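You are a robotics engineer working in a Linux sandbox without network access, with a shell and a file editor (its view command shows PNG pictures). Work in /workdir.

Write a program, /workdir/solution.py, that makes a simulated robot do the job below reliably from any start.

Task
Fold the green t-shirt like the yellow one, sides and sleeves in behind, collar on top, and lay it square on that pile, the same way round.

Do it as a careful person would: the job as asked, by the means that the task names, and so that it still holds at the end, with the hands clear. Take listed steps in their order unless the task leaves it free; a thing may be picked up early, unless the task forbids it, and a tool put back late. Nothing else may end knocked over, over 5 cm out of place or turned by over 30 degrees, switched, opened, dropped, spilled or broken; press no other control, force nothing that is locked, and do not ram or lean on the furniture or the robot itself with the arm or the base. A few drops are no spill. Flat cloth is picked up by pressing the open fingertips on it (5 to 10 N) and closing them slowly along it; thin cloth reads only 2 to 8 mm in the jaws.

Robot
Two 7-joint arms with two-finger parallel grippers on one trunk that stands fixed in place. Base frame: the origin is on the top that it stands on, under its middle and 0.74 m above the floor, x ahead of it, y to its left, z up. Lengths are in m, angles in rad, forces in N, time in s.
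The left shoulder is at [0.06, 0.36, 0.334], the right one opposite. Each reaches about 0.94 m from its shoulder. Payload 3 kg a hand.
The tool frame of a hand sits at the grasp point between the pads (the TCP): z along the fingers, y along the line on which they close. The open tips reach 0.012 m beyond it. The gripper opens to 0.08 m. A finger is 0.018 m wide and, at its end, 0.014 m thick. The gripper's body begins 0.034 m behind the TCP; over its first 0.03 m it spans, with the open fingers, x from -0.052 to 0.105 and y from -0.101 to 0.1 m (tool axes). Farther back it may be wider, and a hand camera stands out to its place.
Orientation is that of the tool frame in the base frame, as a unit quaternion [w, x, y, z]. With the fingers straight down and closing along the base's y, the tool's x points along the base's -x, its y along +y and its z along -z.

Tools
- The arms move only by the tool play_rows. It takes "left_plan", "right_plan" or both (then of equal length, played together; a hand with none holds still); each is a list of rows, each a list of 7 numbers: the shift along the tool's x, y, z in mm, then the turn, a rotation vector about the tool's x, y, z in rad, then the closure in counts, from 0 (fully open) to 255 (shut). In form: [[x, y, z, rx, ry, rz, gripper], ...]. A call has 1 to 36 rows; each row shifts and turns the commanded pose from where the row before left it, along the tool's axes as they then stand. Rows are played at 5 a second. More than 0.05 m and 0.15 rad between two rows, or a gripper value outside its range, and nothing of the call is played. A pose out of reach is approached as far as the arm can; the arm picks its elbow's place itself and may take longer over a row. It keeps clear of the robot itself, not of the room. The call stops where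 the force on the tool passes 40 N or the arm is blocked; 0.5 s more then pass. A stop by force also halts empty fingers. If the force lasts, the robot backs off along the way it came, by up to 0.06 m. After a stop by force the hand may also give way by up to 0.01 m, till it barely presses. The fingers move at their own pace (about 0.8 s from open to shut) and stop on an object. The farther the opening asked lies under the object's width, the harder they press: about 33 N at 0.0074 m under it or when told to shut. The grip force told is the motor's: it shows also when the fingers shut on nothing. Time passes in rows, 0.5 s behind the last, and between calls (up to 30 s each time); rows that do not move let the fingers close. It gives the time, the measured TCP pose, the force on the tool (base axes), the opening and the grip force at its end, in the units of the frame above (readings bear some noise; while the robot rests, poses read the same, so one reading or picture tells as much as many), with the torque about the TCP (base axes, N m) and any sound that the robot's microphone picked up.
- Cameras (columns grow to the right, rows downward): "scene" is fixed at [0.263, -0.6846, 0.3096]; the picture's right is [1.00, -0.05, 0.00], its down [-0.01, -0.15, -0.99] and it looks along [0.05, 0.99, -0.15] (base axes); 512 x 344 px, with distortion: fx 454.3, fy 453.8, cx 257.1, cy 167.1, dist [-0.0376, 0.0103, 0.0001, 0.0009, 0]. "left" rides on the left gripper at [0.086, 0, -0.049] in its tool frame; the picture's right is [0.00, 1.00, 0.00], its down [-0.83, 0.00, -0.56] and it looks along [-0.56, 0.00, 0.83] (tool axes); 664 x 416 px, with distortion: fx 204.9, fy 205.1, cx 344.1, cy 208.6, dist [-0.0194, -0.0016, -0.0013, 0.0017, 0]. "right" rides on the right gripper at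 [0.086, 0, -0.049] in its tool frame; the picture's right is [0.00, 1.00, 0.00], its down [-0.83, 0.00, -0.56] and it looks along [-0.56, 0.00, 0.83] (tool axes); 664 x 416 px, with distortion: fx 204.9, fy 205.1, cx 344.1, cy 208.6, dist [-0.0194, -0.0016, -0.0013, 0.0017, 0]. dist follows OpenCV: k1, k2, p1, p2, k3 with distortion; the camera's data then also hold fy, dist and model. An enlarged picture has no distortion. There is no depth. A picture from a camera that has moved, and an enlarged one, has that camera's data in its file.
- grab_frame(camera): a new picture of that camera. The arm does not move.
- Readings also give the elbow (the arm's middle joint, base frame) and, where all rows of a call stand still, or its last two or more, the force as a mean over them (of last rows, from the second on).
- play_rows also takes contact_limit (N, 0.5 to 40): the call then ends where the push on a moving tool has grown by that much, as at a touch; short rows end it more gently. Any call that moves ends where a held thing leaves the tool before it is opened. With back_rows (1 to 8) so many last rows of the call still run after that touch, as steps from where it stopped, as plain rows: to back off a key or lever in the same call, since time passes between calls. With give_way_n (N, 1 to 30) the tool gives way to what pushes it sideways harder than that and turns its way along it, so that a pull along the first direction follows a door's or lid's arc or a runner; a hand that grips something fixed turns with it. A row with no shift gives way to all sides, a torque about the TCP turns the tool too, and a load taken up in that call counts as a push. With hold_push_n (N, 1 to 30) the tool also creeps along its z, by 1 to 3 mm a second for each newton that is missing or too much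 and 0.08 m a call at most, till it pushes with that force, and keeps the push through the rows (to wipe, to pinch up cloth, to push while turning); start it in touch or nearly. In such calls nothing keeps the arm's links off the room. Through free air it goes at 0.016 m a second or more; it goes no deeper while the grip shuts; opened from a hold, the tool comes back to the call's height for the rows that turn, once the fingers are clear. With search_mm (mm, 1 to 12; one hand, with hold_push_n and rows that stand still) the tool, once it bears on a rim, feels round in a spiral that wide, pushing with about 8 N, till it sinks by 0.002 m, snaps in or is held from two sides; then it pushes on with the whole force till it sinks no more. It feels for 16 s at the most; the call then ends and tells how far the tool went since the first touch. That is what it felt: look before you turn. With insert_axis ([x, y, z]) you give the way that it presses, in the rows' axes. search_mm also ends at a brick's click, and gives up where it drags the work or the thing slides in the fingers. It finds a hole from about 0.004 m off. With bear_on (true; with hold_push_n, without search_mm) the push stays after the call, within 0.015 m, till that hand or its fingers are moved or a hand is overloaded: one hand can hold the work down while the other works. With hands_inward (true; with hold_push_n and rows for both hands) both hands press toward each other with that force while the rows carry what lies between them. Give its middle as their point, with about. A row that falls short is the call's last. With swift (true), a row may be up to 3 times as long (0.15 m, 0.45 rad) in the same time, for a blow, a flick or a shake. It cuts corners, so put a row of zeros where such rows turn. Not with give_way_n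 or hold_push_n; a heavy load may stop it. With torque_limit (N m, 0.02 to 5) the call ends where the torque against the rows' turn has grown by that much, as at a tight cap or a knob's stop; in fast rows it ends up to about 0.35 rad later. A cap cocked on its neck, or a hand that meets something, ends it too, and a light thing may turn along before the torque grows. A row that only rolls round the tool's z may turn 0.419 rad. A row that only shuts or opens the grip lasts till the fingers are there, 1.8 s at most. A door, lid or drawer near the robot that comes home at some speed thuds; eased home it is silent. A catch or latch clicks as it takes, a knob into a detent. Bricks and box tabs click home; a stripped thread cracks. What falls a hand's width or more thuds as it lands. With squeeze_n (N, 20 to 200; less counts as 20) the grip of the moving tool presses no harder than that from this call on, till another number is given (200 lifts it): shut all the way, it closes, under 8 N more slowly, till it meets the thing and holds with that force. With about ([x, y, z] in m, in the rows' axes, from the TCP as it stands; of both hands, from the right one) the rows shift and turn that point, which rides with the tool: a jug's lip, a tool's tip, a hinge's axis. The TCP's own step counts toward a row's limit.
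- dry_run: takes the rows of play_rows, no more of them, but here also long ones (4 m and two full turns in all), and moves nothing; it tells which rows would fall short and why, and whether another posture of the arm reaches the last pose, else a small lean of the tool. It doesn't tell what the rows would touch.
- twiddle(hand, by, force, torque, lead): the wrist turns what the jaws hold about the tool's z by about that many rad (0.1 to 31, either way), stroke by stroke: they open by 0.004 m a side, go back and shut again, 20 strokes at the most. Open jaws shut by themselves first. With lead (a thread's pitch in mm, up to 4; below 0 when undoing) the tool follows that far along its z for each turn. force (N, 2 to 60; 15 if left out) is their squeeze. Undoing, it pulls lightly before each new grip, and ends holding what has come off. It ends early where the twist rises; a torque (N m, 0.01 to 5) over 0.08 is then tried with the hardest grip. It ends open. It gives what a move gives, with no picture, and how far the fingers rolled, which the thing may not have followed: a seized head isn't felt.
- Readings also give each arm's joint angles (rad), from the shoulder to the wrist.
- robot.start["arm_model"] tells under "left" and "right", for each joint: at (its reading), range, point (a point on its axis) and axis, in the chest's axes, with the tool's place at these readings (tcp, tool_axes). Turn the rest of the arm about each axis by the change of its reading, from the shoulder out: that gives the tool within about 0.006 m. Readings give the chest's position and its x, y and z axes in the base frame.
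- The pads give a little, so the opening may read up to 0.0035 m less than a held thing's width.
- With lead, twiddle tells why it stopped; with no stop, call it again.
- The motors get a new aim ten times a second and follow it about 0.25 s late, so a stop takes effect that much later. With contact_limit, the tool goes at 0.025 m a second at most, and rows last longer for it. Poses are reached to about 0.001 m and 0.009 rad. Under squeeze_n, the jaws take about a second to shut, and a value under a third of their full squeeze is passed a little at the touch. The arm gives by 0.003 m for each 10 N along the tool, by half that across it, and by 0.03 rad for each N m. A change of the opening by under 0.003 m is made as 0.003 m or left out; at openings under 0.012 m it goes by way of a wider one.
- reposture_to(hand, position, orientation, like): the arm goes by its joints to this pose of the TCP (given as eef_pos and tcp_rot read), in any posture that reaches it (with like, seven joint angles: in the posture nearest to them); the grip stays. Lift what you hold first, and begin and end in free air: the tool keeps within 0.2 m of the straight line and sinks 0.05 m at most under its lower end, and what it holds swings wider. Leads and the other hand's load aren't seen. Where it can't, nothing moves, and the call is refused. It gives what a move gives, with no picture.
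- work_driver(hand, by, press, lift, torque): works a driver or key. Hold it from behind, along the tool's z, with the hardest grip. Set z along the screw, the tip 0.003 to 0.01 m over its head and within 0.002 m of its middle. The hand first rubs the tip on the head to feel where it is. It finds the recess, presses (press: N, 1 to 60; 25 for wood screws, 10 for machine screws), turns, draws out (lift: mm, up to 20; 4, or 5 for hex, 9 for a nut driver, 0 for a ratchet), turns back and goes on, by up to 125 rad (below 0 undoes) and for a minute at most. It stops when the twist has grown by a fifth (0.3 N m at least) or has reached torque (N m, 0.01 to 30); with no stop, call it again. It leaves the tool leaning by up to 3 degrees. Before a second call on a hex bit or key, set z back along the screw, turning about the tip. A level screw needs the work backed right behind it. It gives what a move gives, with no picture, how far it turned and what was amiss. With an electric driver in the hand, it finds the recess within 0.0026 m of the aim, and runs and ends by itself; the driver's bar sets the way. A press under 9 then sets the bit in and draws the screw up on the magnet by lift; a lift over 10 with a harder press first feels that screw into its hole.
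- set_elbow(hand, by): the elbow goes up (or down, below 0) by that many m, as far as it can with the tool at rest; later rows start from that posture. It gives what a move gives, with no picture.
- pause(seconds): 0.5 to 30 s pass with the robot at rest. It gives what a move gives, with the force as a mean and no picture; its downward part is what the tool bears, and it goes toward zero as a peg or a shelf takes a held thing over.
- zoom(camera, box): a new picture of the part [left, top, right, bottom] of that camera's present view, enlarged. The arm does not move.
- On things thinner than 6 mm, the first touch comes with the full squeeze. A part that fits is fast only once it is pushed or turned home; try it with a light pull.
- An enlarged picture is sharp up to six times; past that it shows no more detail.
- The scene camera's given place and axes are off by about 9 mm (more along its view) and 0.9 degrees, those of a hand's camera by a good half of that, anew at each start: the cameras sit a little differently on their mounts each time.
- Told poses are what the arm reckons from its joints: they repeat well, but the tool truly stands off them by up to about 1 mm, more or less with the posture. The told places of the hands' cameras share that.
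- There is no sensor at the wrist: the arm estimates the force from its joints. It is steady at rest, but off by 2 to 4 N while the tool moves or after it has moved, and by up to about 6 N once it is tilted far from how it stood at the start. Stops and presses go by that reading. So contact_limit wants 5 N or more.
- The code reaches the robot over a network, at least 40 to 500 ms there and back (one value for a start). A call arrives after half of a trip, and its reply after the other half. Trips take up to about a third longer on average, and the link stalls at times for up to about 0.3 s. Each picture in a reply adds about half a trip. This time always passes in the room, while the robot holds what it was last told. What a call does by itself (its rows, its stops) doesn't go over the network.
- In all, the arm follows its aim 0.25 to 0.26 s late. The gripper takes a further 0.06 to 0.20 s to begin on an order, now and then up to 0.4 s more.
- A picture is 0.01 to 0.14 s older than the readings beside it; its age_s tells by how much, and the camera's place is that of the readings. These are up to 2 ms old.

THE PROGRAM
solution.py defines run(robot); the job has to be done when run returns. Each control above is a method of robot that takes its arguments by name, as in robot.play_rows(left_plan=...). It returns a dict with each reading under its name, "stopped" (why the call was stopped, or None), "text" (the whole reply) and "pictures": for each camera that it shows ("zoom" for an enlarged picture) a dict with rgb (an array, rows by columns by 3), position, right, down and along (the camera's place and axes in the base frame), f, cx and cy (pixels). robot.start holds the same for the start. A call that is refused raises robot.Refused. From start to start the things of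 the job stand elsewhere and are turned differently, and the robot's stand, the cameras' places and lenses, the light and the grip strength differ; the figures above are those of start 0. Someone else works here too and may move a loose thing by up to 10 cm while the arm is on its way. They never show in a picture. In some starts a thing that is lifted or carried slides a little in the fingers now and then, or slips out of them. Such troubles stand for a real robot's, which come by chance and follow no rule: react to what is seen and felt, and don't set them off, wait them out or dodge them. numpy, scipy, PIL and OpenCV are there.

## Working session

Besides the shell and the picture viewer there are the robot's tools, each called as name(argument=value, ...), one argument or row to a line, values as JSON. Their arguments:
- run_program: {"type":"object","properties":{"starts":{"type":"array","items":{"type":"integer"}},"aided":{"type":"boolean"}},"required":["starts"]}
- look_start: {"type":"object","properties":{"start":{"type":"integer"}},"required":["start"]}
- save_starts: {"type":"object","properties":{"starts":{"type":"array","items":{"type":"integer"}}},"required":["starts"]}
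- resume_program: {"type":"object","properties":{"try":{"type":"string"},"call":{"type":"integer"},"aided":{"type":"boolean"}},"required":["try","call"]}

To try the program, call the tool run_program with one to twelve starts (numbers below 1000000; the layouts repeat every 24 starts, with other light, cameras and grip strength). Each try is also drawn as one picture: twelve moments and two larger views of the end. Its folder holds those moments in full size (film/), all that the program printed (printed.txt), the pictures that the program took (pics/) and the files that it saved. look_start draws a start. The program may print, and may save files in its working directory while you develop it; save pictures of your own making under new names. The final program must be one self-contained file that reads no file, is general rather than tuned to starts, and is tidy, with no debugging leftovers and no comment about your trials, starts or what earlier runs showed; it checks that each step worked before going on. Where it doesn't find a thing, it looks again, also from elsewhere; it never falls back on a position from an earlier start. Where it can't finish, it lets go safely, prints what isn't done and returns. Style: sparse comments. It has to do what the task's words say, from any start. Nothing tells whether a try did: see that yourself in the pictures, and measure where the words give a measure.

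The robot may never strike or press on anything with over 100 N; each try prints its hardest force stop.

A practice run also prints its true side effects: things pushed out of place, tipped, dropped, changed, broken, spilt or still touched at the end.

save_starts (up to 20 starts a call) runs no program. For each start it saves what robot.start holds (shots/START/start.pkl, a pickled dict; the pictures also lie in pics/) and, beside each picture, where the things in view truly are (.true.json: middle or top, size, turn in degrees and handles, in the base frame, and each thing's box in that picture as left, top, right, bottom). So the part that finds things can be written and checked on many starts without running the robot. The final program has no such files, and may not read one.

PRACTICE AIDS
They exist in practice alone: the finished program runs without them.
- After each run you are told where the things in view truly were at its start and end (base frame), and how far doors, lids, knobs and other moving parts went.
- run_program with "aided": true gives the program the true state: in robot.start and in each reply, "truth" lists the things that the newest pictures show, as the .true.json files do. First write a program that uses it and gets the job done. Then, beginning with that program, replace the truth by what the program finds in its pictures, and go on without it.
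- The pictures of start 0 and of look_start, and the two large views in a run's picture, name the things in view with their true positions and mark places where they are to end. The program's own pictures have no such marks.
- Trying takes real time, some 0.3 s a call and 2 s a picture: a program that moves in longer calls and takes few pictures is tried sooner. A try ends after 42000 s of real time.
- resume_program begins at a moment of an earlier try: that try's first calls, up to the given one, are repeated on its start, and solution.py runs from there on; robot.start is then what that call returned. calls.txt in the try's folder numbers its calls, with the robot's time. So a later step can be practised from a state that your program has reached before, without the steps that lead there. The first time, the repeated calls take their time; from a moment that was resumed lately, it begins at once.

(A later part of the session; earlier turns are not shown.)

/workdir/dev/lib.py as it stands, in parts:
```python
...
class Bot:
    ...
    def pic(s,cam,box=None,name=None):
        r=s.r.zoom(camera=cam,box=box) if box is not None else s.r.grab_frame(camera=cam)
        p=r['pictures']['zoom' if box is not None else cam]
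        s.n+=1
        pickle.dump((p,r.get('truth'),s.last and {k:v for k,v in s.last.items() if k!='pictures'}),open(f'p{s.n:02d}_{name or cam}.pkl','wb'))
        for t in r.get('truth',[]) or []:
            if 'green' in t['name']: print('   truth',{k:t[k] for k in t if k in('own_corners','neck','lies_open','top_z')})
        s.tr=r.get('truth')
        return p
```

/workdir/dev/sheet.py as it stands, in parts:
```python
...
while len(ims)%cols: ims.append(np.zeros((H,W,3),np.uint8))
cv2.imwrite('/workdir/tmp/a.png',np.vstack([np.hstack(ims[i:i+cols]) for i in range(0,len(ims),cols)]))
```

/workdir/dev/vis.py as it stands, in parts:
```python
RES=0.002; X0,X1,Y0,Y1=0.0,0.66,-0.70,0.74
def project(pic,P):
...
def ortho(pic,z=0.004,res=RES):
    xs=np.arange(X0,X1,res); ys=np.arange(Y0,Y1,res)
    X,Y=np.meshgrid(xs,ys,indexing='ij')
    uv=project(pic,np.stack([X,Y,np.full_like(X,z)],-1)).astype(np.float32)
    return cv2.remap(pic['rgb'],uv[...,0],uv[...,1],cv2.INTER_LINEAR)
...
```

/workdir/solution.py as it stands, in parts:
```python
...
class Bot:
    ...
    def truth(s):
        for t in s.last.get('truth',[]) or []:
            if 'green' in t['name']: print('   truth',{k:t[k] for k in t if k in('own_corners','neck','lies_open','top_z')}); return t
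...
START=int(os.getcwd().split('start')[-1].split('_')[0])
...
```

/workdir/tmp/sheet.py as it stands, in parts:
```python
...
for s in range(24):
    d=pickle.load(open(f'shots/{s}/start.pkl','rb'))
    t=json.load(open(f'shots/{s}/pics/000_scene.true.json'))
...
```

```bash
cd /workdir; cat > dev/base.py <<'E'
import cv2
import numpy as np
from scipy import ndimage, optimize
from scipy.spatial.transform import Rotation as Rot

HANDS = ("left", "right")
SIDE = {"left": 1, "right": -1}
OTHER = {"left": "right", "right": "left"}
FULL_OPEN = 0.08
TIP = 0.012
CAMERA_AT = np.array([0.086, 0.0, -0.049])
CAMERA_TILT = 0.594
WALL_X = -0.18


# ---------------------------------------------------------------- geometry

def unit(v):
    return np.asarray(v, float) / (np.linalg.norm(v) + 1e-12)


def heading(v):
    return np.arctan2(v[1], v[0])


def direction(angle):
    return np.array([np.cos(angle), np.sin(angle)])


def at(xy, z):
    return np.array([xy[0], xy[1], z])


def down(yaw=0.0, lean=0.0, roll=0.0):
    """Fingers down, closing along yaw + 90 degrees; lean lifts the camera's side."""
    return Rot.from_euler("ZYX", [yaw, lean, roll]) * Rot.from_rotvec([0, np.pi, 0])


def pitched(rot, angle):
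    """The same grip with the wrist tipped away from the robot."""
    return Rot.from_rotvec([0, angle, 0]) * rot


def overhead(xy, height):
    rot = down(0.0, CAMERA_TILT)
    return at(xy, height) - rot.apply(CAMERA_AT), rot


# ---------------------------------------------------------------- arms

class ArmModel:
    """Predicts the joints and the swept volume of one arm for a batch of tool paths."""

    TOOL_BALLS = np.array([
        [0, 0.025, -0.012, 0.022], [0, -0.025, -0.012, 0.022], [0.086, 0, -0.052, 0.024],
        [-0.03, 0, -0.06, 0.028], [0, 0.072, -0.064, 0.036], [0, -0.072, -0.064, 0.036],
        [0, 0, -0.125, 0.075], [0, 0, -0.19, 0.052], [0, 0, -0.245, 0.052]])
    LINK_RADII = [0.09, 0.075, 0.075, 0.075, 0.07, 0.07, 0.07, 0.07, 0.07, 0.07, 0.06, 0.06]
    RADII = np.r_[LINK_RADII, TOOL_BALLS[:, 3]]

    def __init__(self, model, chest):
        self.zero = np.array(model["at"])
        self.low, self.high = np.array(model["range"]).T
        self.points = np.array(model["point"]) + chest
        self.axes = np.array([unit(a) for a in model["axis"]])
        self.tcp = np.array(model["tcp"]) + chest
        self.tool = Rot.from_matrix(np.array(model["tool_axes"]).T).as_matrix()
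        self.skew = [np.cross(np.eye(3), a) for a in self.axes]

    def forward(self, q):
        rot, shift = np.tile(np.eye(3), (len(q), 1, 1)), np.zeros((len(q), 3))
        points, axes = [], []
        for i, k in enumerate(self.skew):
            points.append(rot @ self.points[i] + shift)
            axes.append(rot @ self.axes[i])
            turn = (q[:, i] - self.zero[i])[:, None, None]
            rot = rot @ (np.eye(3) + np.sin(turn) * k + (1 - np.cos(turn)) * (k @ k))
            shift = points[-1] - rot @ self.points[i]
        return rot @ self.tcp + shift, rot @ self.tool, np.stack(points, 1), np.stack(axes, 1)

    def follow(self, q, places, rots):
        """Joint paths for tool paths (paths x steps), moving the joints as little as it can."""
        q = np.tile(q, (len(places), 1))
        path = []
        for t in range(places.shape[1]):
            for _ in range(2):
                tcp, rot, points, axes = self.forward(q)
                error = np.c_[places[:, t] - tcp,
                              0.5 * np.cross(rot, rots[:, t], axis=1).sum(2)]
                jac = np.concatenate([np.cross(axes, tcp[:, None] - points), axes], 2)
                gram = jac.transpose(0, 2, 1) @ jac + 1e-4 * np.eye(6)
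                step = (jac @ np.linalg.solve(gram, error[..., None]))[..., 0]
                step *= np.minimum(1, 0.4 / (np.abs(step).max(1, keepdims=True) + 1e-9))
                q = np.clip(q + step, self.low, self.high)
            path.append(q)
        return np.stack(path, 1)

    def balls(self, q):
        tcp, rot, p, a = self.forward(q.reshape(-1, 7))
        shoulder, upper, elbow, wrist = p[:, 1], p[:, 2], p[:, 3], p[:, 4]
        fore = a[:, 4] * np.sum((elbow - wrist) * a[:, 4], 1, keepdims=True)
        links = [shoulder - [0, 0, 0.28], shoulder - [0, 0, 0.13],
                 shoulder + 0.055 * a[:, 1], shoulder - 0.055 * a[:, 1],
                 0.4 * shoulder + 0.6 * upper, elbow + 0.05 * a[:, 3], elbow - 0.05 * a[:, 3],
                 wrist + 0.75 * fore, wrist + 0.5 * fore, wrist + 0.25 * fore,
                 wrist + 0.055 * a[:, 5], wrist - 0.055 * a[:, 5]]
        tool = tcp[:, None] + self.TOOL_BALLS[:, :3] @ rot.transpose(0, 2, 1)
        balls = np.concatenate([np.stack(links, 1), tool], 1)
        return tcp.reshape(*q.shape[:-1], 3), balls.reshape(*q.shape[:-1], -1, 3)

    def rehearse(self, q, places, rots):
        """Balls along each path and its least margins (m; joint margins count 0.1 m a radian)."""
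        path = self.follow(q, places, rots)
        tcp, balls = self.balls(path)
        mast = np.stack([-0.01 - 0.12 * balls[..., 2], 0 * balls[..., 2]], -1)
        foot = np.linalg.norm(balls - [0.02, 0, 0.06], axis=-1) - 0.06
        pole = np.linalg.norm(balls[..., :2] - mast, axis=-1) - 0.035
        own = np.linalg.norm(balls[:, :, :4, None] - balls[:, :, None, 10:], axis=-1)
        margins = {
            "reach": 0.05 - 10 * np.linalg.norm(tcp - places, axis=-1),
            "joints": 0.1 * (np.minimum(path - self.low, self.high - path).min(-1) - 0.03),
            "wall": (balls[..., 0] - self.RADII).min(-1) - WALL_X,
            "mast": (np.minimum(foot, pole) - self.RADII).min(-1),
            "base": (own - self.RADII[:4, None] - self.RADII[10:]).min((-1, -2)),
            "table": (balls[..., 5:12, 2] - self.RADII[5:12]).min(-1) - 0.06}
        return path, balls, margins
E
cat > tmp/t.py <<'E'
import pickle,time
exec(open('dev/base.py').read())
np.set_printoptions(precision=3,suppress=True,linewidth=170)
d=pickle.load(open('shots/2/start.pkl','rb'))
M=ArmModel(d['arm_model']['left'],np.array(d['chest position']))
def dens(poses,n=10):
    P=[];R=[]
    for (p0,r0),(p1,r1) in zip(poses,poses[1:]):
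        f=np.arange(1,n+1)[:,None]/n
        P.append(p0+(p1-p0)*f); R.append((r0*Rot.from_rotvec((r0.inv()*r1).as_rotvec()*f)).as_matrix())
    return np.concatenate(P),np.concatenate(R)
p0=(np.array(d['left_eef_pos']),down())
for name,rot,z in [('down',down(),0.015),('lean.3',down(0,0.3),0.015),('lean.6',down(0,0.6),0.015),('yaw-90',down(-1.57),0.015),('yaw-90 pitch.6 z.05',pitched(down(-1.57),0.6),0.05),('yaw-45 lean.6',down(-0.78,0.6),0.015),('lean.6 z.4',down(0,0.6),0.4),('down z.4',down(0,0),0.4)]:
    xs=np.arange(0.10,0.36,0.03); ys=[0.05,0.1,0.15,0.2,0.25,0.365,0.44]
    T=[dens([p0,(np.array([0.42,y,0.25]),rot),(np.array([x,y,z+0.1]),rot),(np.array([x,y,z]),rot)]) for y in ys for x in xs]
    t=time.process_time(); path,balls,m=M.rehearse(np.array(d['left_joint angles']),np.array([t[0] for t in T]),np.array([t[1] for t in T])); t=time.process_time()-t
    A=np.stack([v.min(1) for v in m.values()]); K=list(m)
    print(name,'%.2fs'%t, xs)
    for i,y in enumerate(ys): print('  y=%.2f'%y,' '.join('%4d%s'%(1000*A[:,i*len(xs)+j].min(),K[A[:,i*len(xs)+j].argmin()][0]) for j in range(len(xs))))
E
python3 tmp/t.py
```

```text
down 0.04s [0.1  0.13 0.16 0.19 0.22 0.25 0.28 0.31 0.34]
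  y=0.05  -25m  -22m   -9m    8j   12j   16j   21j   27j   33j
  y=0.10 -466r -360r -201r  -11r    0j    4j    9j   15j   22j
  y=0.15 -1603r -1426r -1164r -871r -545r -196r   -1j    5j   12j
  y=0.20 -3639r -3661r -3784r -4429r -1519r -935r -448r   -3j    4j
  y=0.25 -3456r -3189r -3216r -3331r -3703r -1956r -1062r -459r   -2j
  y=0.36 -3045r -3158r -3279r -3427r -3588r -3759r -2178r -1017r -344r
  y=0.44 -3260r -3058r -3021r -3364r -3636r -3972r -1437r -700r -114r
lean.3 0.03s [0.1  0.13 0.16 0.19 0.22 0.25 0.28 0.31 0.34]
  y=0.05  -24m  -11m    9m   19j   24j   29j   35j   41j   48j
  y=0.10   -2j    0j    3j    7j   12j   18j   24j   31j   38j
  y=0.15 -866r -616r -328r  -12r    1j    7j   14j   21j   29j
  y=0.20 -4191r -1888r -1216r -727r -285r   -1j    6j   13j   22j
  y=0.25 -3315r -3393r -3883r -1568r -874r -322r    0j    7j   16j
  y=0.36 -3067r -3144r -3247r -3368r -1742r -864r -239r    1j   10j
  y=0.44 -3133r -3335r -3544r -3940r -1210r -561r   -9r    4j   13j
lean.6 0.03s [0.1  0.13 0.16 0.19 0.22 0.25 0.28 0.31 0.34]
  y=0.05   -5m   12m   27j   32j   37j   44j   49r   49r   49r
  y=0.10    6j   10j   15j   20j   26j   33j   40j   48j   49r
  y=0.15 -139r   -1j    4j   10j   17j   24j   31j   39j   48j
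  y=0.20 -920r -521r -124r    1j    8j   16j   24j   32j   41j
  y=0.25 -2173r -1202r -655r -168r    1j    9j   18j   27j   36j
  y=0.36 -3066r -3134r -1337r -659r  -95r    3j   12j   22j   31j
  y=0.44 -3736r -1668r -942r -385r   -1j    6j   15j   24j   34j
yaw-90 0.03s [0.1  0.13 0.16 0.19 0.22 0.25 0.28 0.31 0.34]
  y=0.05  -41m  -30m   -9m    8j   12j   16j   21j   27j   33j
  y=0.10 -517r -426r -273r  -66r    0j    4j    9j   15j   22j
  y=0.15 -1880r -1636r -1327r -977r -622r -247r   -1j    5j   12j
  y=0.20 -3546r -3476r -3577r -4059r -1695r -1024r -496r   -8r    3j
  y=0.25 -3393r -3164r -3213r -3608r -3800r -2184r -1122r -486r   -2j
  y=0.36 -3043r -3070r -3250r -3406r -3547r -3756r -2017r -972r -322r
  y=0.44 -3233r -3055r -3047r -3189r -3463r -4295r -1297r -630r  -74r
yaw-90 pitch.6 z.05 0.03s [0.1  0.13 0.16 0.19 0.22 0.25 0.28 0.31 0.34]
  y=0.05    2m   22j   26j   32j   37j   44j   49r   49r   49r
  y=0.10    5j    9j   14j   20j   26j   33j   40j   48j   49r
  y=0.15 -203r   -2j    3j   10j   16j   24j   31j   39j   48j
  y=0.20 -1003r -570r -156r    0j    8j   16j   24j   32j   41j
  y=0.25 -3278r -1271r -691r -189r    1j    9j   18j   27j   36j
  y=0.36 -2715r -2765r -1335r -656r  -94r    3j   12j   22j   31j
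  y=0.44 -3721r -1555r -897r -364r   -1j    7j   15j   24j   34j
yaw-45 lean.6 0.03s [0.1  0.13 0.16 0.19 0.22 0.25 0.28 0.31 0.34]
  y=0.05  -34m   -6m   22m   47j   49r   49r   49r   49r   49r
  y=0.10  -35m   -7m   21m   33j   38j   44j   49r   49r   49r
  y=0.15   -3m   11j   15j   20j   26j   32j   39j   46j   49r
  y=0.20  -99r   -1j    3j    8j   14j   21j   28j   36j   44j
  y=0.25 -933r -626r -282r   -2j    4j   11j   19j   27j   36j
  y=0.36 -3061r -3099r -2146r -1126r -508r   -3j    5j   14j   23j
  y=0.44 -3566r -3773r -3652r -1425r -684r -102r    3j   12j   21j
lean.6 z.4 0.03s [0.1  0.13 0.16 0.19 0.22 0.25 0.28 0.31 0.34]
  y=0.05  -26w   -7w   12w   34w   49r   49r   49r   49r   49r
  y=0.10  -55w  -35w  -14w    8w   33w   49r   49r   49r   49r
  y=0.15  -80w  -60w  -37w  -13w   12w   39w   49r   49r   49r
  y=0.20  -99w  -79w  -56w  -30w   -4w   23w   49r   49r   49r
  y=0.25 -113w  -92w  -68w  -42w  -15w   13w   42w   49r   49r
  y=0.36 -117w  -97w  -73w  -47w  -18w   10w   40w   49r   49r
  y=0.44 -117w  -96w  -73w  -46w  -18w   10w   40w   49r   49r
down z.4 0.03s [0.1  0.13 0.16 0.19 0.22 0.25 0.28 0.31 0.34]
  y=0.05  -74w  -66w  -57w  -44w  -30w  -12w    6w   26w   48w
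  y=0.10  -99w  -93w  -84w  -72w  -57w  -40w  -20w    1w   24w
  y=0.15 -122w -117w -109w  -97w  -82w  -65w  -44w  -21w    3w
  y=0.20 -141w -137w -129w -118w -104w  -85w  -64w  -40w  -14w
  y=0.25 -154w -151w -145w -134w -120w -101w  -79w  -53w  -26w
  y=0.36 -156w -155w -151w -141w -127w -108w  -85w  -59w  -31w
  y=0.44 -158w -156w -150w -140w -126w -107w  -84w  -58w  -30w
```

```bash
cd /workdir; python3 - <<'E'
import pickle
exec(open('dev/base.py').read())
d=pickle.load(open('shots/2/start.pkl','rb'))
M=ArmModel(d['arm_model']['right'],np.array(d['chest position']))
for q in ([-0.058,-0.853,1.189,3.025,1.117,0.904,0.08],[-0.967,-0.803,0.627,2.581,0.44,1.304,-0.63]):
    t,b=M.balls(np.array([q])); print((b[0,:,0]-M.RADII).min(), b[0,5:8].round(2))
exec(open('dev/vis.py').read().replace('0.0,0.66,-0.70,0.74','-0.4,0.7,-0.9,0.9'))
ims=[]
for s in range(24):
    p=pickle.load(open(f'shots/{s}/start.pkl','rb'))['pictures']['scene']
    im=ortho(p,0.0,0.007)[:,:,::-1].copy()
    for x in(-0.2,0.52): cv2.line(im,(0,int((x+0.4)/0.007)),(400,int((x+0.4)/0.007)),(0,255,255))
    for y in(-0.63,0.71): cv2.line(im,(int((y+0.9)/0.007),0),(int((y+0.9)/0.007),400),(0,255,255))
    cv2.putText(im,str(s),(5,20),0,0.6,(0,0,255),2); ims.append(im)
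cv2.imwrite('tmp/a.png',np.vstack([np.hstack(ims[r*6:r*6+6]) for r in range(4)]))
E
```

```text
-0.25238868130739833 [[-0.18 -0.25  0.53]
 [-0.12 -0.29  0.6 ]
 [-0.06 -0.19  0.53]]
-0.09456935121115294 [[ 0.02 -0.14  0.58]
 [-0.02 -0.22  0.62]
 [ 0.11 -0.22  0.65]]
```

View /workdir/tmp/a.png

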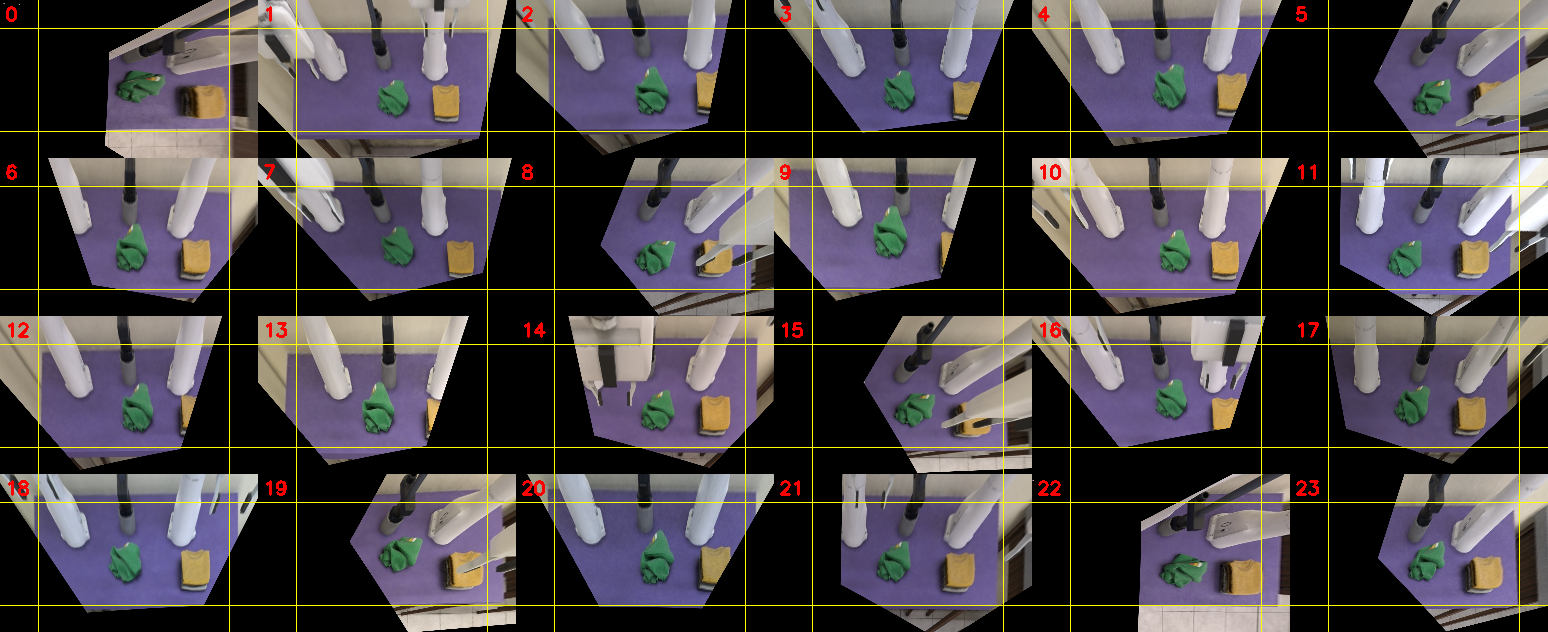

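```bash
cd /workdir; sed -i 's/^WALL_X = -0.18/WALL_X = -0.22/' dev/base.py; cat > dev/hands.py <<'E'


class Trouble(Exception):
    """A step did not work out."""


def between(a, b, fractions):
    """Places, rotations and openings on the straight way from goal a to goal b."""
    f = np.asarray(fractions)[:, None]
    turn = (a[1].inv() * b[1]).as_rotvec()
    return a[0] + (b[0] - a[0]) * f, a[1] * Rot.from_rotvec(turn * f), a[2] + (b[2] - a[2]) * f[:, 0]


class Hands:
    """Both arms. A plan is a list of steps; a step maps hands to (place, rotation, opening)."""

    def __init__(self, robot):
        self.robot = robot
        self.reading = robot.start
        chest = np.array(robot.start["chest position"])
        self.model = {h: ArmModel(START_MODEL(robot)[h], chest) for h in HANDS}
        self.opening = {h: 0.0 if robot.start[h + "_grasp_force"] > 10 else robot.start[h + "_grip_width"] for h in HANDS}

    def place(self, hand):
        return np.array(self.reading[hand + "_eef_pos"])

    def rot(self, hand):
        return Rot.from_quat(np.roll(self.reading[hand + "_tcp_rot"], -1))

    def joints(self, hand):
        return np.array(self.reading[hand + "_joint angles"])

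    def holds(self, hand):
        return self.opening[hand] == 0 and self.reading[hand + "_grip_width"] > 0.0006

    def goals(self, plan, hand):
        """The hand's present state and its state after each step; None keeps a value."""
        goals = [(self.place(hand), self.rot(hand), self.opening[hand])]
        for step in plan:
            asked = tuple(step.get(hand, ())) + (None,) * 3
            goals.append(tuple(old if new is None else new for old, new in zip(goals[-1], asked)))
        return goals

    def margins(self, plans, samples=8):
        """The least clearance of each of several equally long plans."""
        fractions = np.arange(1, samples + 1) / samples
        balls, least = {}, {}
        for hand in HANDS:
            places, rots = [], []
            for plan in plans:
                goals = self.goals(plan, hand)
                legs = [between(a, b, fractions) for a, b in zip(goals, goals[1:])]
                places.append(np.concatenate([leg[0] for leg in legs]))
                rots.append(np.concatenate([leg[1].as_matrix() for leg in legs]))
            _, balls[hand], found = self.model[hand].rehearse(
                self.joints(hand), np.array(places), np.array(rots))
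            least.update({hand + " " + name: m[:, 1:].min(1) for name, m in found.items()})
        left, right = (balls[h][:, 1:, 4:].astype(np.float32) for h in HANDS)
        gaps = np.linalg.norm(left[:, :, :, None] - right[:, :, None], axis=-1)
        radii = ArmModel.RADII[4:]
        least["arms"] = (gaps - radii - radii[:, None]).min((1, 2, 3))
        self.least = least
        return np.min(list(least.values()), 0)

    def best(self, options, comfort=0.02):
        """The safe one of (cost, plan) options that is cheapest and roomiest, or None."""
        margins = self.margins([plan for _, plan in options])
        score = np.array([cost for cost, _ in options]) + 100 * np.maximum(0, comfort - margins)
        i = int(np.argmin(score + 1000 * (margins < 0)))
        log("plan", len(options), "cost %.2f margin %.3f" % (options[i][0], margins[i]), min(self.least, key=lambda k: self.least[k][i]))
        return options[i][1] if margins[i] >= 0 else None

    def rows(self, plan):
        goals = {h: self.goals(plan, h) for h in HANDS if any(h in step for step in plan)}
        rows = {h: [] for h in goals}
        for i, step in enumerate(plan):
            pace = step.get("pace", 0.22) / 5
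            count = step.get("rows", 1)
            for g in goals.values():
                count = max(count, np.linalg.norm(g[i + 1][0] - g[i][0]) / pace,
                            (g[i][1].inv() * g[i + 1][1]).magnitude() / max(0.14, 3.3 * pace))
            count = int(np.ceil(count - 1e-6))
            for hand, g in goals.items():
                places, rots, openings = between(g[i], g[i + 1], np.arange(count + 1) / count)
                shifts = rots[:-1].inv().apply(np.diff(places, axis=0)) * 1000
                turns = (rots[:-1].inv() * rots[1:]).as_rotvec()
                closure = np.clip(np.round(255 * (1 - openings[1:] / FULL_OPEN)), 0, 255)
                rows[hand] += np.c_[shifts, turns, closure].tolist()
        return rows

    def play(self, plan, **options):
        rows = self.rows(plan)
        ends = {h: self.goals(plan, h)[-1] for h in rows}
        if any(step.get("pace", 0) > 0.24 for step in plan):
            options["swift"] = True
        for first in range(0, len(next(iter(rows.values()))), 36):
            part = {h + "_plan": r[first:first + 36] for h, r in rows.items()}
            self.reading = self.robot.play_rows(**part, **options)
            log_reading(self, ends, len(next(iter(part.values()))), options)
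            if self.reading["stopped"]:
                break
        self.opening.update({h: end[2] for h, end in ends.items()})
        miss = max(np.linalg.norm(self.place(h) - end[0]) for h, end in ends.items())
        return not self.reading["stopped"] and miss < 0.012
E
cat > dev/see.py <<'E'


# ---------------------------------------------------------------- seeing

CELL = 0.002
MAP_ORIGIN = np.array([0.0, -0.66])
MAP_SHAPE = (340, 700)


def to_table(cells):
    return MAP_ORIGIN + np.asarray(cells) * CELL


def to_cell(xy):
    return (np.asarray(xy) - MAP_ORIGIN) / CELL


def project(picture, points):
    d = points - picture["position"]
    depth = np.maximum(d @ picture["along"], 1e-3)
    x, y = d @ picture["right"] / depth, d @ picture["down"] / depth
    if "dist" in picture:
        k1, k2, p1, p2, k3 = picture["dist"]
        r2 = np.minimum(x * x + y * y, 6.0)
        k = 1 + r2 * (k1 + r2 * (k2 + r2 * k3))
        x, y = (x * k + 2 * p1 * x * y + p2 * (r2 + 2 * x * x),
                y * k + p1 * (r2 + 2 * y * y) + 2 * p2 * x * y)
    return np.stack([picture["f"] * x + picture["cx"],
                     picture.get("fy", picture["f"]) * y + picture["cy"]], -1)


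def flatten(picture, height):
    """The picture as a map of the level plane at that height."""
    xy = to_table(np.indices(MAP_SHAPE).transpose(1, 2, 0))
    uv = project(picture, np.dstack([xy, np.full(MAP_SHAPE, height)])).astype(np.float32)
    return cv2.remap(picture["rgb"], uv[..., 0], uv[..., 1], cv2.INTER_LINEAR)


def channels(rgb):
    return cv2.GaussianBlur(rgb.astype(np.float32), (0, 0), 0.7).transpose(2, 0, 1)


def is_green(rgb):
    r, g, b = channels(rgb)
    return (g > 1.15 * r + 2) & (g > 1.0 * b + 2)


def largest(mask):
    labels, count = ndimage.label(ndimage.binary_closing(mask, iterations=1))
    if not count:
        return mask
    return ndimage.binary_fill_holes(labels == 1 + np.argmax(np.bincount(labels.ravel())[1:]))


def points_of(mask):
    return to_table(np.argwhere(mask))
E
cat > dev/debug.py <<'E'


import os, pickle, time
np.set_printoptions(precision=3, suppress=True, linewidth=200)
try: START = int(os.getcwd().split('start')[-1].split('_')[0])
except ValueError: START = 0
_T0 = time.time(); _N = [0]
def START_MODEL(robot):
    return robot.start.get('arm_model') or pickle.load(open('/workdir/shots/0/start.pkl', 'rb'))['arm_model']
def log(*a):
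    print(*a, file=open('log.txt', 'a'), flush=True)
def log_reading(s, ends, n, options):
    r = s.reading
    log(f"  t={r['time']:.1f} real={time.time()-_T0:.0f} n={n} {','.join(options)}", *[f"{h[0]}:{s.place(h)} miss={np.linalg.norm(s.place(h)-ends[h][0]):.3f} w={r[h+'_grip_width']:.4f} F={np.round(r[h+'_ft_force'],1)} q={np.round(s.joints(h),1)}" for h in ends])
    x = [l for l in r['text'].split('\n') if l and not l.startswith(('left_', 'right_', 'left joints', 'right joints', 'chest', 'time'))]
    if x: log('    !!', x)
def keep(name, reply, cam):
    _N[0] += 1
    tr = [t for t in reply.get('truth') or [] if 'green' in t['name']]
    pickle.dump((reply['pictures'][cam], tr[0] if tr else None), open(f'p{_N[0]:02d}_{name}.pkl', 'wb'))
    log('pic', _N[0], name, tr and {k: tr[0].get(k) for k in ('own_corners', 'neck', 'lies_open')})
    return tr[0] if tr else None
E
cat > dev/e3.py <<'E'


FAST = 0.4
def park(hand):
    return np.array([0.42, SIDE[hand] * 0.42, 0.33]), down(-SIDE[hand] * 0.4, 0.3)

class Job:
    def __init__(self, robot):
        self.robot = robot; self.hands = Hands(robot)

    def peek(self, name):
        keep(name, self.robot.grab_frame(camera='scene'), 'scene')

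    def look(self, hand, stay=False, first=(), y=None):
        H = self.hands
        step = {hand: overhead([0.32, SIDE[hand] * 0.03 if y is None else y], 0.62), 'pace': FAST}
        if not stay: step[OTHER[hand]] = park(OTHER[hand])
        plan = list(first) + [step]
        H.best([(0, plan)])
        H.play(plan)
        r = self.robot.zoom(camera=hand, box=[160, 93, 528, 324])
        self.truth = keep('top', r, 'zoom')
        self.map = flatten(r['pictures']['zoom'], 0.005)
        self.mask = largest(is_green(self.map)); self.P = points_of(self.mask)

    def tip_grip(self, tip, back=0.04):
        near = self.P[np.linalg.norm(self.P - tip, axis=1) < 0.06].mean(0)
        u = unit(near - tip)
        return tip + back * u, heading(u)

    def grips(self, hand, xy, closing, slack=(0, 0.5, -0.5, 1.0, -1.0)):
        out = []
        for dev in slack:
            yaw = SIDE[hand] * ((SIDE[hand] * (closing + dev - np.pi / 2) + 2.3) % np.pi - 2.3)
            for lean in (0, 0.3, 0.55):
                out.append((abs(dev) + lean, down(yaw, lean)))
        return out

    def pinch(self, targets, opening=0.05, height=0.03, also=None, first=()):
        H = self.hands
        def plan(rots):
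            return list(first) + [{**{h: (at(targets[h][0], height + 0.07), r, opening) for h, r in rots.items()}, **(also or {}), 'pace': FAST},
                    {h: (at(targets[h][0], height),) for h in rots}]
        cand = {h: self.grips(h, *targets[h]) for h in targets}
        hs = list(targets)
        if len(hs) == 1:
            options = [(c, plan({hs[0]: r})) for c, r in cand[hs[0]]]
        else:
            H.margins([plan({'left': a[1], 'right': b[1]}) for a, b in zip(cand['left'], cand['right'])])
            top = {}
            for h in hs:
                m = np.min([v for k, v in H.least.items() if k.startswith(h)], 0)
                order = np.argsort([c for c, _ in cand[h]] + 100 * np.maximum(0, 0.02 - m))
                top[h] = [cand[h][i] for i in order[:6]]
            options = [(a[0] + b[0], plan({'left': a[1], 'right': b[1]})) for a in top['left'] for b in top['right']]
        p = H.best(options)
        if p is None: return None
        H.play(p)
        H.play([{**{h: (None, None, 0.0) for h in hs}, 'rows': 5}, {'rows': 1}], hold_push_n=8)
        return all(H.holds(h) for h in hs)

    def hang_and_lay(self, hand, length):
        H = self.hands; s = SIDE[hand]
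        p = H.place(hand); R = down(-s * 0.5, 0.2)
        y0 = -s * min(0.2, length / 2)
        top = length + 0.06
        plan = [{hand: (p + [0, 0, 0.1],), OTHER[hand]: park(OTHER[hand])}, {hand: (at([0.37, y0], top), R), 'pace': 0.3}, {'rows': 2},
                {hand: (at([0.37, y0], top - 0.08),)}, {hand: (at([0.37, y0 + s * (length + 0.0)], 0.06),), 'pace': 0.28}]
        H.best([(0, plan)]); H.play(plan)

    def let_go(self, hands):
        H = self.hands
        return [{**{h: (None, None, 0.05) for h in hands}, 'rows': 3}, {h: (H.place(h) + [0, 0, 0.08],) for h in hands}]

    def pair_step(self, R0, x, z, half, pitch, y=-0.02, **kw):
        return {**{h: (np.array([x, y + SIDE[h] * half, z]), pitched(R0[h], pitch)) for h in HANDS}, **kw}

    def level(self):
        H = self.hands
        d = (H.place('left') - H.place('right'))[:2]
        turn = np.pi / 2 - heading(d)
        R0 = {h: down(heading(H.rot(h).apply([0, 1, 0])) - np.pi / 2 + turn) for h in HANDS}
        return R0, np.linalg.norm(d) / 2, {h: (H.place(h) + [0, 0, 0.06],) for h in HANDS}

    def pair(self, a, b, **kw):
        l, r = sorted([a, b], key=lambda g: -g[0][1])
        ok = self.pinch({'left': l, 'right': r}, **kw)
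        if ok is None: ok = self.pinch({'left': r, 'right': l}, **kw)
        return ok

    def hang_stretch_lay(self, length):
        H = self.hands
        R0, half, up = self.level()
        plan = [up, self.pair_step(R0, 0.55, length + 0.02, half, 0, pace=0.3), {'rows': 2}]
        H.best([(0, plan)]); H.play(plan)
        self.peek('hang')
        H.play([self.pair_step(R0, 0.55, length + 0.02, min(half + 0.07, 0.24), 0)], contact_limit=5)
        self.peek('taut')
        half = (H.place('left') - H.place('right'))[1] / 2 - 0.008
        log('half', half)
        plan = [self.pair_step(R0, 0.55, length - 0.04, half, 0), self.pair_step(R0, 0.21, 0.06, half, 0.6)]
        H.best([(0, plan)]); H.play(plan)

def run(robot):
    J = Job(robot); H = J.hands
    J.look('left')
    c = J.P.mean(0)
    hand = 'right'
    if START % 3 == 0:
        tip = np.array(J.truth['own_corners'][3][:2]); g = J.tip_grip(tip, 0.03); g = (g[0], g[1] + np.pi / 2)
    elif START % 3 == 1:
        tip = J.P[np.argmax(J.P[:, 0])]; g = J.tip_grip(tip, 0.04)
    else:
        tip = J.P[np.argmax(np.linalg.norm(J.P - c, axis=1))]; g = J.tip_grip(tip, 0.04)
    if not J.pinch({hand: g}, 0.06, 0.045, {'left': park('left')}):
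        log('first grip failed')
        J.pinch({hand: (0.5 * (c + g[0]), g[1])}, 0.06, 0.05, first=J.let_go([hand]))
    length = 0.42
    for k in range(3):
        J.hang_and_lay(hand, length)
        other = OTHER[hand]
        J.look(other, stay=True)
        held = H.place(hand)[:2]
        d = np.linalg.norm(J.P - held, axis=1); tip = J.P[np.argmax(d)]
        log('length', d.max())
        g = J.tip_grip(tip)
        done = k >= 1 or d.max() > 0.44
        if done:
            ok = J.pinch({other: g})
        else:
            ok = J.pinch({other: g}, first=J.let_go([hand]), also={hand: park(hand)})
        if not ok:
            log('tip grip failed')
            if not J.pinch({other: J.tip_grip(tip, 0.06)}, 0.06, first=J.let_go([other])): return
        if done: break
        hand = other; length = 0.46
    R0, half, up = J.level()
    plan = [up, J.pair_step(R0, 0.30, 0.34, half, 0.5), {'rows': 2}]
    H.best([(0, plan)]); H.play(plan); J.peek('diag')
    plan = [J.pair_step(R0, 0.28, 0.27, half, 0.55), J.pair_step(R0, 0.48, 0.04, half, 0.0)]
    H.best([(0, plan)]); H.play(plan)
    A, B = H.place('left')[:2], H.place('right')[:2]
    J.look('left', first=J.let_go(HANDS))
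    C = J.P[np.argmin(J.P[:, 0])]
    ends = [J.P[np.argmax(J.P @ [0.3, 1])], J.P[np.argmax(J.P @ [0.3, -1])]]
    ends.sort(key=lambda e: np.linalg.norm(e - C))
    E = ends[0] if np.linalg.norm(ends[0] - C) > 0.3 else ends[1]
    log('C', C, 'E', E, np.linalg.norm(E - C))
    if not J.pair(J.tip_grip(C), J.tip_grip(E)):
        log('pair failed')
    else:
        J.hang_stretch_lay(0.42)
    for k in range(1):
        J.look('left', first=J.let_go(HANDS))
        K = np.array(J.truth['own_corners'])
        sd = ndimage.distance_transform_edt(J.mask) * CELL
        best = None
        for i, j in ((0, 1), (1, 2), (3, 0), (2, 3)):
            a, b = K[i], K[j]
            cost = sum(sd[tuple(np.clip(to_cell(p[:2]).astype(int), 0, [339, 699]))] * 30 + 50 * max(0, p[0] - 0.53) for p in (a, b)) + abs(unit(a - b)[0]) + (1.0 if i == 2 else 0) + 20 * max(0, 0.28 - np.linalg.norm(a - b))
            if best is None or cost < best[0]: best = (cost, a[:2], b[:2], (i, j))
        log('pair', best)
        if J.pair(J.tip_grip(best[1], 0.035), J.tip_grip(best[2], 0.035), opening=0.04):
            J.hang_stretch_lay(0.42)
        else: log('pair failed')
    J.look('left', first=J.let_go(HANDS))
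E
cat > dev/mk.sh <<'E'
#!/bin/bash
cd /workdir/dev; cat base.py hands.py see.py debug.py "$@" > /workdir/solution.py
E
dev/mk.sh e3.py; python3 -c "import ast;ast.parse(open('solution.py').read())"
```

```text
(no output)
```

```bash
cd /workdir; cat > dev/mock.py <<'E'
import sys,os,pickle,importlib.util,time
import numpy as np,cv2
from scipy.spatial.transform import Rotation as Rot
class Static:
    def __init__(s,seed):
        s.poly=np.array([[0.19,0.2],[0.49,0.2],[0.49,-0.08],[0.55,-0.07],[0.58,-0.17],[0.49,-0.21],[0.19,-0.21],[0.10,-0.17],[0.13,-0.07],[0.19,-0.08]])
    def advance(s,dt,tools): pass
    def width(s,h): return 0.004
    def floor(s,p,R,w): return 0.004
    def force(s,h): return np.zeros(3)
    def draw(s,im,proj): cv2.fillPoly(im,[proj(np.c_[s.poly,np.full(len(s.poly),0.004)]).astype(np.int32)],(45,125,65))
    def truth(s): return {'name':'green t-shirt','own_corners':[[*s.poly[i],0] for i in(0,1,4,7)],'neck':[0.34,-0.22,0],'lies_open':1}
class Refused(Exception): pass
class Mock:
    Refused=Refused
    def __init__(s,S,start,cloth):
        s.S=S; d=pickle.load(open(f'/workdir/shots/{start%24}/start.pkl','rb')); s.d=d; s.cloth=cloth
        s.M={h:S.ArmModel(d['arm_model'][h],np.array(d['chest position'])) for h in S.HANDS}
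        s.q={h:np.array(d[h+'_joint angles']) for h in S.HANDS}; s.w={h:0.08 for h in S.HANDS}; s.t=0; s.np=0
        s.dy=0.1 if start%24==7 else 0
        s.start=dict(s.read(),arm_model=d['arm_model']); s.start['pictures']={c:s.render(c) for c in('scene','left','right')}
    def pose(s,h):
        p,R,_,_=s.M[h].forward(s.q[h][None]); return p[0],Rot.from_matrix(R[0])
    def read(s,stopped=None):
        r={'time':s.t,'stopped':stopped,'text':stopped or '','pictures':{},'chest position':s.d['chest position'],'truth':[s.cloth.truth()]}
        for h in s.q:
            p,R=s.pose(h); r[h+'_eef_pos']=p.tolist(); r[h+'_tcp_rot']=np.roll(R.as_quat(),1).tolist(); r[h+'_joint angles']=s.q[h].tolist()
            r[h+'_grip_width']=max(s.w[h],s.cloth.width(h)) if s.w[h]<0.002 else s.w[h]; r[h+'_grasp_force']=25 if s.w[h]<0.002 else 0; r[h+'_ft_force']=s.cloth.force(h).tolist()
        return r
    def tick(s,dt):
        s.t+=dt; s.cloth.advance(dt,{h:(*s.pose(h),s.w[h]) for h in s.q})
    def goto(s,h,p,R): s.q[h]=s.M[h].follow(s.q[h],p[None,None],R.as_matrix()[None,None])[0,-1]
    def play_rows(s,left_plan=None,right_plan=None,swift=False,hold_push_n=None,contact_limit=None,**kw):
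        plans={h:np.array(p) for h,p in(('left',left_plan),('right',right_plan)) if p is not None}
        n={len(p) for p in plans.values()}; assert len(n)==1; n=n.pop(); assert 1<=n<=36
        assert not(swift and hold_push_n)
        k=3 if swift else 1
        for p in plans.values():
            assert np.linalg.norm(p[:,:3],axis=1).max()<=50*k+1e-6 and np.linalg.norm(p[:,3:6],axis=1).max()<=0.15*k+1e-6 and p[:,6].min()>=0 and p[:,6].max()<=255
        cur={h:s.pose(h) for h in plans}; stopped=None
        if hold_push_n:
            for h in plans:
                p,R=cur[h]; z=R.apply([0,0,1]); drop=min(0.08,(p[2]-0.012-s.cloth.floor(p,R,s.w[h]))/-z[2]); cur[h]=(p+z*drop,R); s.goto(h,*cur[h])
            s.tick(1.0)
        f0={h:s.cloth.force(h) for h in plans}
        for i in range(n):
            sub=max(2,int(max(np.linalg.norm(p[i,:3]) for p in plans.values())/2.5)) if contact_limit else 2
            for j in range(1,sub+1):
                for h,p in plans.items():
                    s.goto(h,cur[h][0]+cur[h][1].apply(p[i,:3])/1000*j/sub,cur[h][1]*Rot.from_rotvec(p[i,3:6]*j/sub))
                    s.w[h]+=np.clip(0.08*(1-p[i,6]/255)-s.w[h],-0.01,0.01)
                s.tick(0.1)
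                if contact_limit and any(np.linalg.norm(s.cloth.force(h)-f0[h])>contact_limit for h in plans): stopped='touch'; break
            if stopped: break
            for h,p in plans.items(): cur[h]=(cur[h][0]+cur[h][1].apply(p[i,:3])/1000,cur[h][1]*Rot.from_rotvec(p[i,3:6]))
        for j in range(8):
            for h,p in plans.items(): s.w[h]+=np.clip(0.08*(1-p[i,6]/255)-s.w[h],-0.01,0.01)
            s.tick(0.1)
        return s.read(stopped)
    def pause(s,seconds): s.tick(seconds); return s.read()
    def reposture_to(s,hand,position,orientation,like=None):
        if like is not None: s.q[hand]=np.array(like,float)
        for k in range(10): s.goto(hand,np.array(position),Rot.from_quat(np.roll(orientation,-1)))
        s.tick(3); return s.read()
    def render(s,c,box=None):
        pic={k:v for k,v in s.d['pictures'][c].items() if k not in('dist','fy','rgb')}; H,W=s.d['pictures'][c]['rgb'].shape[:2]
        if c!='scene':
            p,R=s.pose(c); pic.update(position=p+R.apply([0.086,0,-0.049]),right=R.apply([0,1,0]),down=R.apply([-0.8287,0,-0.5597]),along=R.apply([-0.5597,0,0.8287]))
        if box is not None:
            k=min(W/(box[2]-box[0]),H/(box[3]-box[1])); cx,cy=(box[0]+box[2])/2,(box[1]+box[3])/2
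            pic.update(f=pic['f']*k,cx=W/2+(pic['cx']-cx)*k,cy=H/2+(pic['cy']-cy)*k)
        im=np.full((H,W,3),(190,180,175),np.uint8); proj=lambda P:s.S.project(pic,np.asarray(P,float))
        def rect(x0,x1,y0,y1,z,col):
            v,u=np.indices((H,W)); d=((u-pic['cx'])/pic['f'])[...,None]*pic['right']+((v-pic['cy'])/pic['f'])[...,None]*pic['down']+pic['along']
            t=(z-pic['position'][2])/np.minimum(d[...,2],-1e-6); P=pic['position']+d*t[...,None]
            im[(P[...,0]>x0)&(P[...,0]<x1)&(P[...,1]>y0+s.dy)&(P[...,1]<y1+s.dy)]=col
        rect(-0.2,0.52,-0.63,0.71,0,(112,88,150)); rect(0.205,0.434,0.348,0.537,0.02,(170,160,150)); rect(0.217,0.434,0.34,0.529,0.042,(205,150,50))
        rect(0.205,0.22,0.38,0.39,0.042,(170,120,40)); rect(0.205,0.22,0.48,0.49,0.042,(170,120,40)); rect(0.25,0.27,0.39,0.48,0.042,(170,120,40))
        s.cloth.draw(im,proj,pic) if hasattr(s.cloth,'x') else s.cloth.draw(im,proj)
        pic['rgb']=im; return pic
    def grab_frame(s,camera,box=None):
        s.tick(0.4); r=s.read(); p=s.render(camera,box); r['pictures']={camera if box is None else 'zoom':p}
        s.np+=1; os.makedirs('pics',exist_ok=True); cv2.imwrite(f'pics/{s.np:03d}_{camera}.png',p['rgb'][:,:,::-1]); return r
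    def zoom(s,camera,box): return s.grab_frame(camera,box)
if __name__=='__main__':
    import shutil
    for start in map(int,sys.argv[2:]):
        d=f'/workdir/runs/m_start{start}'; shutil.rmtree(d,ignore_errors=True); os.makedirs(d); os.chdir(d)
        sp=importlib.util.spec_from_file_location('sol','/workdir/solution.py'); S=importlib.util.module_from_spec(sp); sp.loader.exec_module(S)
        if sys.argv[1]=='static': cloth=Static(start)
        else:
            sys.path.insert(0,'/workdir/dev'); import cloth as C; cloth=C.Cloth(start,sys.argv[1])
        m=Mock(S,start,cloth); t=time.time(); S.run(m); print('start',start,'sim %.0f real %.0f'%(m.t,time.time()-t),cloth.report() if hasattr(cloth,'report') else '')
E
python3 dev/mock.py static 0 1 2; cut -c1-230 runs/m_start1/log.txt | grep -v "^pic"
```

```text
start 0 sim 73 real 2 
start 1 sim 73 real 2 
start 2 sim 73 real 2 
plan 1 cost 0.00 margin 0.050 left reach
  t=2.0 real=0 n=6 swift l:[0.364 0.03  0.531] miss=0.000 w=0.0800 F=[0. 0. 0.] q=[ 0.3 -0.   0.4  1.6  0.4  2.1  0.7] r:[ 0.42 -0.42  0.33] miss=0.000 w=0.0800 F=[0. 0. 0.] q=[ 0.  -0.4 -0.1  2.4 -0.2  1.4 -0.4]
plan 15 cost 0.00 margin 0.050 left reach
  t=4.8 real=1 n=8 swift l:[0.42 0.42 0.33] miss=0.000 w=0.0800 F=[0. 0. 0.] q=[ 0.  -0.4 -0.1  2.4 -0.2  1.4 -0.4] r:[ 0.542 -0.153  0.045] miss=0.000 w=0.0599 F=[0. 0. 0.] q=[ 0.3  0.5  0.1  2.3 -0.1  0.4 -0.7]
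  t=7.8 real=1 n=6 hold_push_n r:[ 0.542 -0.153  0.016] miss=0.029 w=0.0040 F=[0. 0. 0.] q=[ 0.3  0.6  0.1  2.3 -0.1  0.3 -0.7]
plan 1 cost 0.00 margin -0.013 arms
  t=13.8 real=1 n=26 swift l:[0.42 0.42 0.33] miss=0.000 w=0.0800 F=[0. 0. 0.] q=[ 0.  -0.4 -0.1  2.4 -0.2  1.4 -0.4] r:[ 0.37 -0.22  0.06] miss=0.000 w=0.0040 F=[0. 0. 0.] q=[ 0.4  0.1  0.1  2.8 -0.1  0.4 -0. ]
plan 1 cost 0.00 margin 0.024 right joints
  t=15.8 real=1 n=6 swift l:[0.364 0.03  0.531] miss=0.000 w=0.0800 F=[0. 0. 0.] q=[ 0.3 -0.   0.4  1.6  0.4  2.1  0.7]
length 0.4569490259864591
plan 15 cost 1.55 margin 0.015 left joints
  t=18.6 real=1 n=8 swift l:[0.218 0.172 0.03 ] miss=0.000 w=0.0499 F=[0. 0. 0.] q=[ 0.4  0.3  0.5  2.8 -0.5  0.7  0.1]
  t=21.6 real=1 n=6 hold_push_n l:[0.216 0.18  0.016] miss=0.016 w=0.0040 F=[0. 0. 0.] q=[ 0.4  0.3  0.4  2.8 -0.6  0.7  0.1]
plan 1 cost 0.00 margin 0.010 left joints
  t=24.6 real=1 n=11  l:[0.3   0.194 0.34 ] miss=0.000 w=0.0040 F=[0. 0. 0.] q=[ 0.4 -0.5  0.   2.5  0.2  1.6 -1.3] r:[ 0.3   -0.234  0.34 ] miss=0.000 w=0.0040 F=[0. 0. 0.] q=[ 0.3 -0.6  0.   2.6  0.2  1.6  0.2]
plan 1 cost 0.00 margin 0.028 right joints
  t=27.6 real=1 n=9  l:[0.48  0.194 0.04 ] miss=0.000 w=0.0040 F=[0. 0. 0.] q=[ 0.4  0.4 -0.   2.5  0.   0.2 -1.4] r:[ 0.48  -0.234  0.04 ] miss=0.000 w=0.0040 F=[0. 0. 0.] q=[ 0.3  0.3 -0.   2.6  0.   0.2  0.1]
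plan 1 cost 0.00 margin 0.038 right joints
  t=30.8 real=1 n=12 swift l:[0.364 0.03  0.531] miss=0.000 w=0.0499 F=[0. 0. 0.] q=[ 0.5 -0.   0.1  1.6  0.4  2.   0.7] r:[ 0.42 -0.42  0.33] miss=0.000 w=0.0499 F=[0. 0. 0.] q=[ 0.1 -0.4 -0.2  2.4 -0.2  1.4 -0.4]
C [ 0.1  -0.17] E [ 0.492 -0.21 ] 0.39403553139279207
plan 36 cost 0.00 margin 0.028 left mast
  t=33.8 real=1 n=9 swift l:[ 0.136 -0.153  0.03 ] miss=0.000 w=0.0499 F=[0. 0. 0.] q=[ 1.1  0.5  0.3  2.3 -0.4  0.4  0.6] r:[ 0.483 -0.171  0.03 ] miss=0.000 w=0.0499 F=[0. 0. 0.] q=[ 0.4  0.4  0.   2.5 -0.   0.2  0.2]
  t=36.8 real=1 n=6 hold_push_n l:[ 0.136 -0.153  0.016] miss=0.014 w=0.0040 F=[0. 0. 0.] q=[ 1.1  0.6  0.3  2.3 -0.5  0.4  0.6] r:[ 0.483 -0.171  0.016] miss=0.014 w=0.0040 F=[0. 0. 0.] q=[ 0.4  0.5  0.   2.5 -0.   0.2  0.2]
plan 1 cost 0.00 margin 0.028 left mast
  t=40.6 real=1 n=15 swift l:[0.55  0.154 0.44 ] miss=0.000 w=0.0040 F=[0. 0. 0.] q=[ 0.4 -0.1  0.   1.9  0.   1.3 -2.3] r:[ 0.55  -0.194  0.44 ] miss=0.000 w=0.0040 F=[0. 0. 0.] q=[ 0.3 -0.1 -0.   2.  -0.   1.3  1.6]
  t=44.4 real=2 n=2 contact_limit l:[0.55 0.22 0.44] miss=0.000 w=0.0040 F=[0. 0. 0.] q=[ 0.3 -0.2 -0.   2.  -0.   1.3 -2.4] r:[ 0.55 -0.26  0.44] miss=0.000 w=0.0040 F=[0. 0. 0.] q=[ 0.3 -0.2 -0.1  2.  -0.   1.3  1.5]
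half 0.23200000077913657
plan 1 cost 0.00 margin 0.001 right joints
  t=48.2 real=2 n=13  l:[0.21  0.212 0.06 ] miss=0.000 w=0.0040 F=[0. 0. 0.] q=[ 0.5  0.   0.1  2.9  0.5  0.7 -2.5] r:[ 0.21  -0.252  0.06 ] miss=0.000 w=0.0040 F=[0. 0. 0.] q=[0.5 0.  0.  3.  0.4 0.7 1.4]
plan 1 cost 0.00 margin -0.002 right joints
  t=52.2 real=2 n=16 swift l:[0.364 0.03  0.531] miss=0.000 w=0.0499 F=[0. 0. 0.] q=[ 0.2 -0.   0.4  1.6  0.4  2.1  0.7] r:[ 0.42 -0.42  0.33] miss=0.000 w=0.0499 F=[0. 0. 0.] q=[ 0.4 -0.4 -0.5  2.4 -0.3  1.4 -0.3]
pair (np.float64(0.3563515791468799), array([ 0.1 , -0.17]), array([0.19, 0.2 ]), (3, 0))
plan 36 cost 2.60 margin 0.001 right joints
  t=55.0 real=2 n=8 swift l:[0.215 0.175 0.03 ] miss=0.000 w=0.0398 F=[0. 0. 0.] q=[0.2 0.2 0.5 2.9 0.8 0.5 0.2] r:[ 0.132 -0.155  0.03 ] miss=0.000 w=0.0398 F=[0. 0. 0.] q=[1.1 0.2 0.1 2.9 0.1 0.6 0. ]
  t=58.0 real=2 n=6 hold_push_n l:[0.207 0.173 0.016] miss=0.016 w=0.0040 F=[0. 0. 0.] q=[0.2 0.3 0.5 2.9 0.8 0.4 0.2] r:[ 0.127 -0.163  0.016] miss=0.016 w=0.0040 F=[0. 0. 0.] q=[1.1 0.2 0.1 2.9 0.2 0.6 0. ]
plan 1 cost 0.00 margin 0.004 left joints
  t=61.6 real=2 n=14 swift l:[0.55  0.152 0.44 ] miss=0.000 w=0.0040 F=[0. 0. 0.] q=[-0.1 -0.1  0.5  1.9  0.1  1.3  0.9] r:[ 0.55  -0.192  0.44 ] miss=0.000 w=0.0040 F=[0. 0. 0.] q=[ 0.8 -0.2 -0.4  2.  -0.1  1.3 -0.9]
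  t=65.4 real=2 n=2 contact_limit l:[0.55 0.22 0.44] miss=0.000 w=0.0040 F=[0. 0. 0.] q=[-0.1 -0.2  0.4  2.   0.1  1.3  0.7] r:[ 0.55 -0.26  0.44] miss=0.000 w=0.0040 F=[0. 0. 0.] q=[ 0.7 -0.2 -0.5  2.  -0.1  1.3 -0.9]
half 0.2320000013119487
plan 1 cost 0.00 margin 0.001 right joints
  t=69.2 real=2 n=13  l:[0.21  0.212 0.06 ] miss=0.000 w=0.0040 F=[0. 0. 0.] q=[0.1 0.  0.5 2.9 0.5 0.7 0.7] r:[ 0.21  -0.252  0.06 ] miss=0.000 w=0.0040 F=[0. 0. 0.] q=[ 1.   0.  -0.5  3.   0.4  0.7 -1.1]
plan 1 cost 0.00 margin -0.003 right joints
  t=72.2 real=2 n=11 swift l:[0.364 0.03  0.531] miss=0.000 w=0.0499 F=[0. 0. 0.] q=[ 0.2 -0.   0.5  1.6  0.4  2.1  0.7] r:[ 0.42 -0.42  0.33] miss=0.000 w=0.0499 F=[0. 0. 0.] q=[ 0.4 -0.4 -0.4  2.4 -0.3  1.4 -0.3]
```

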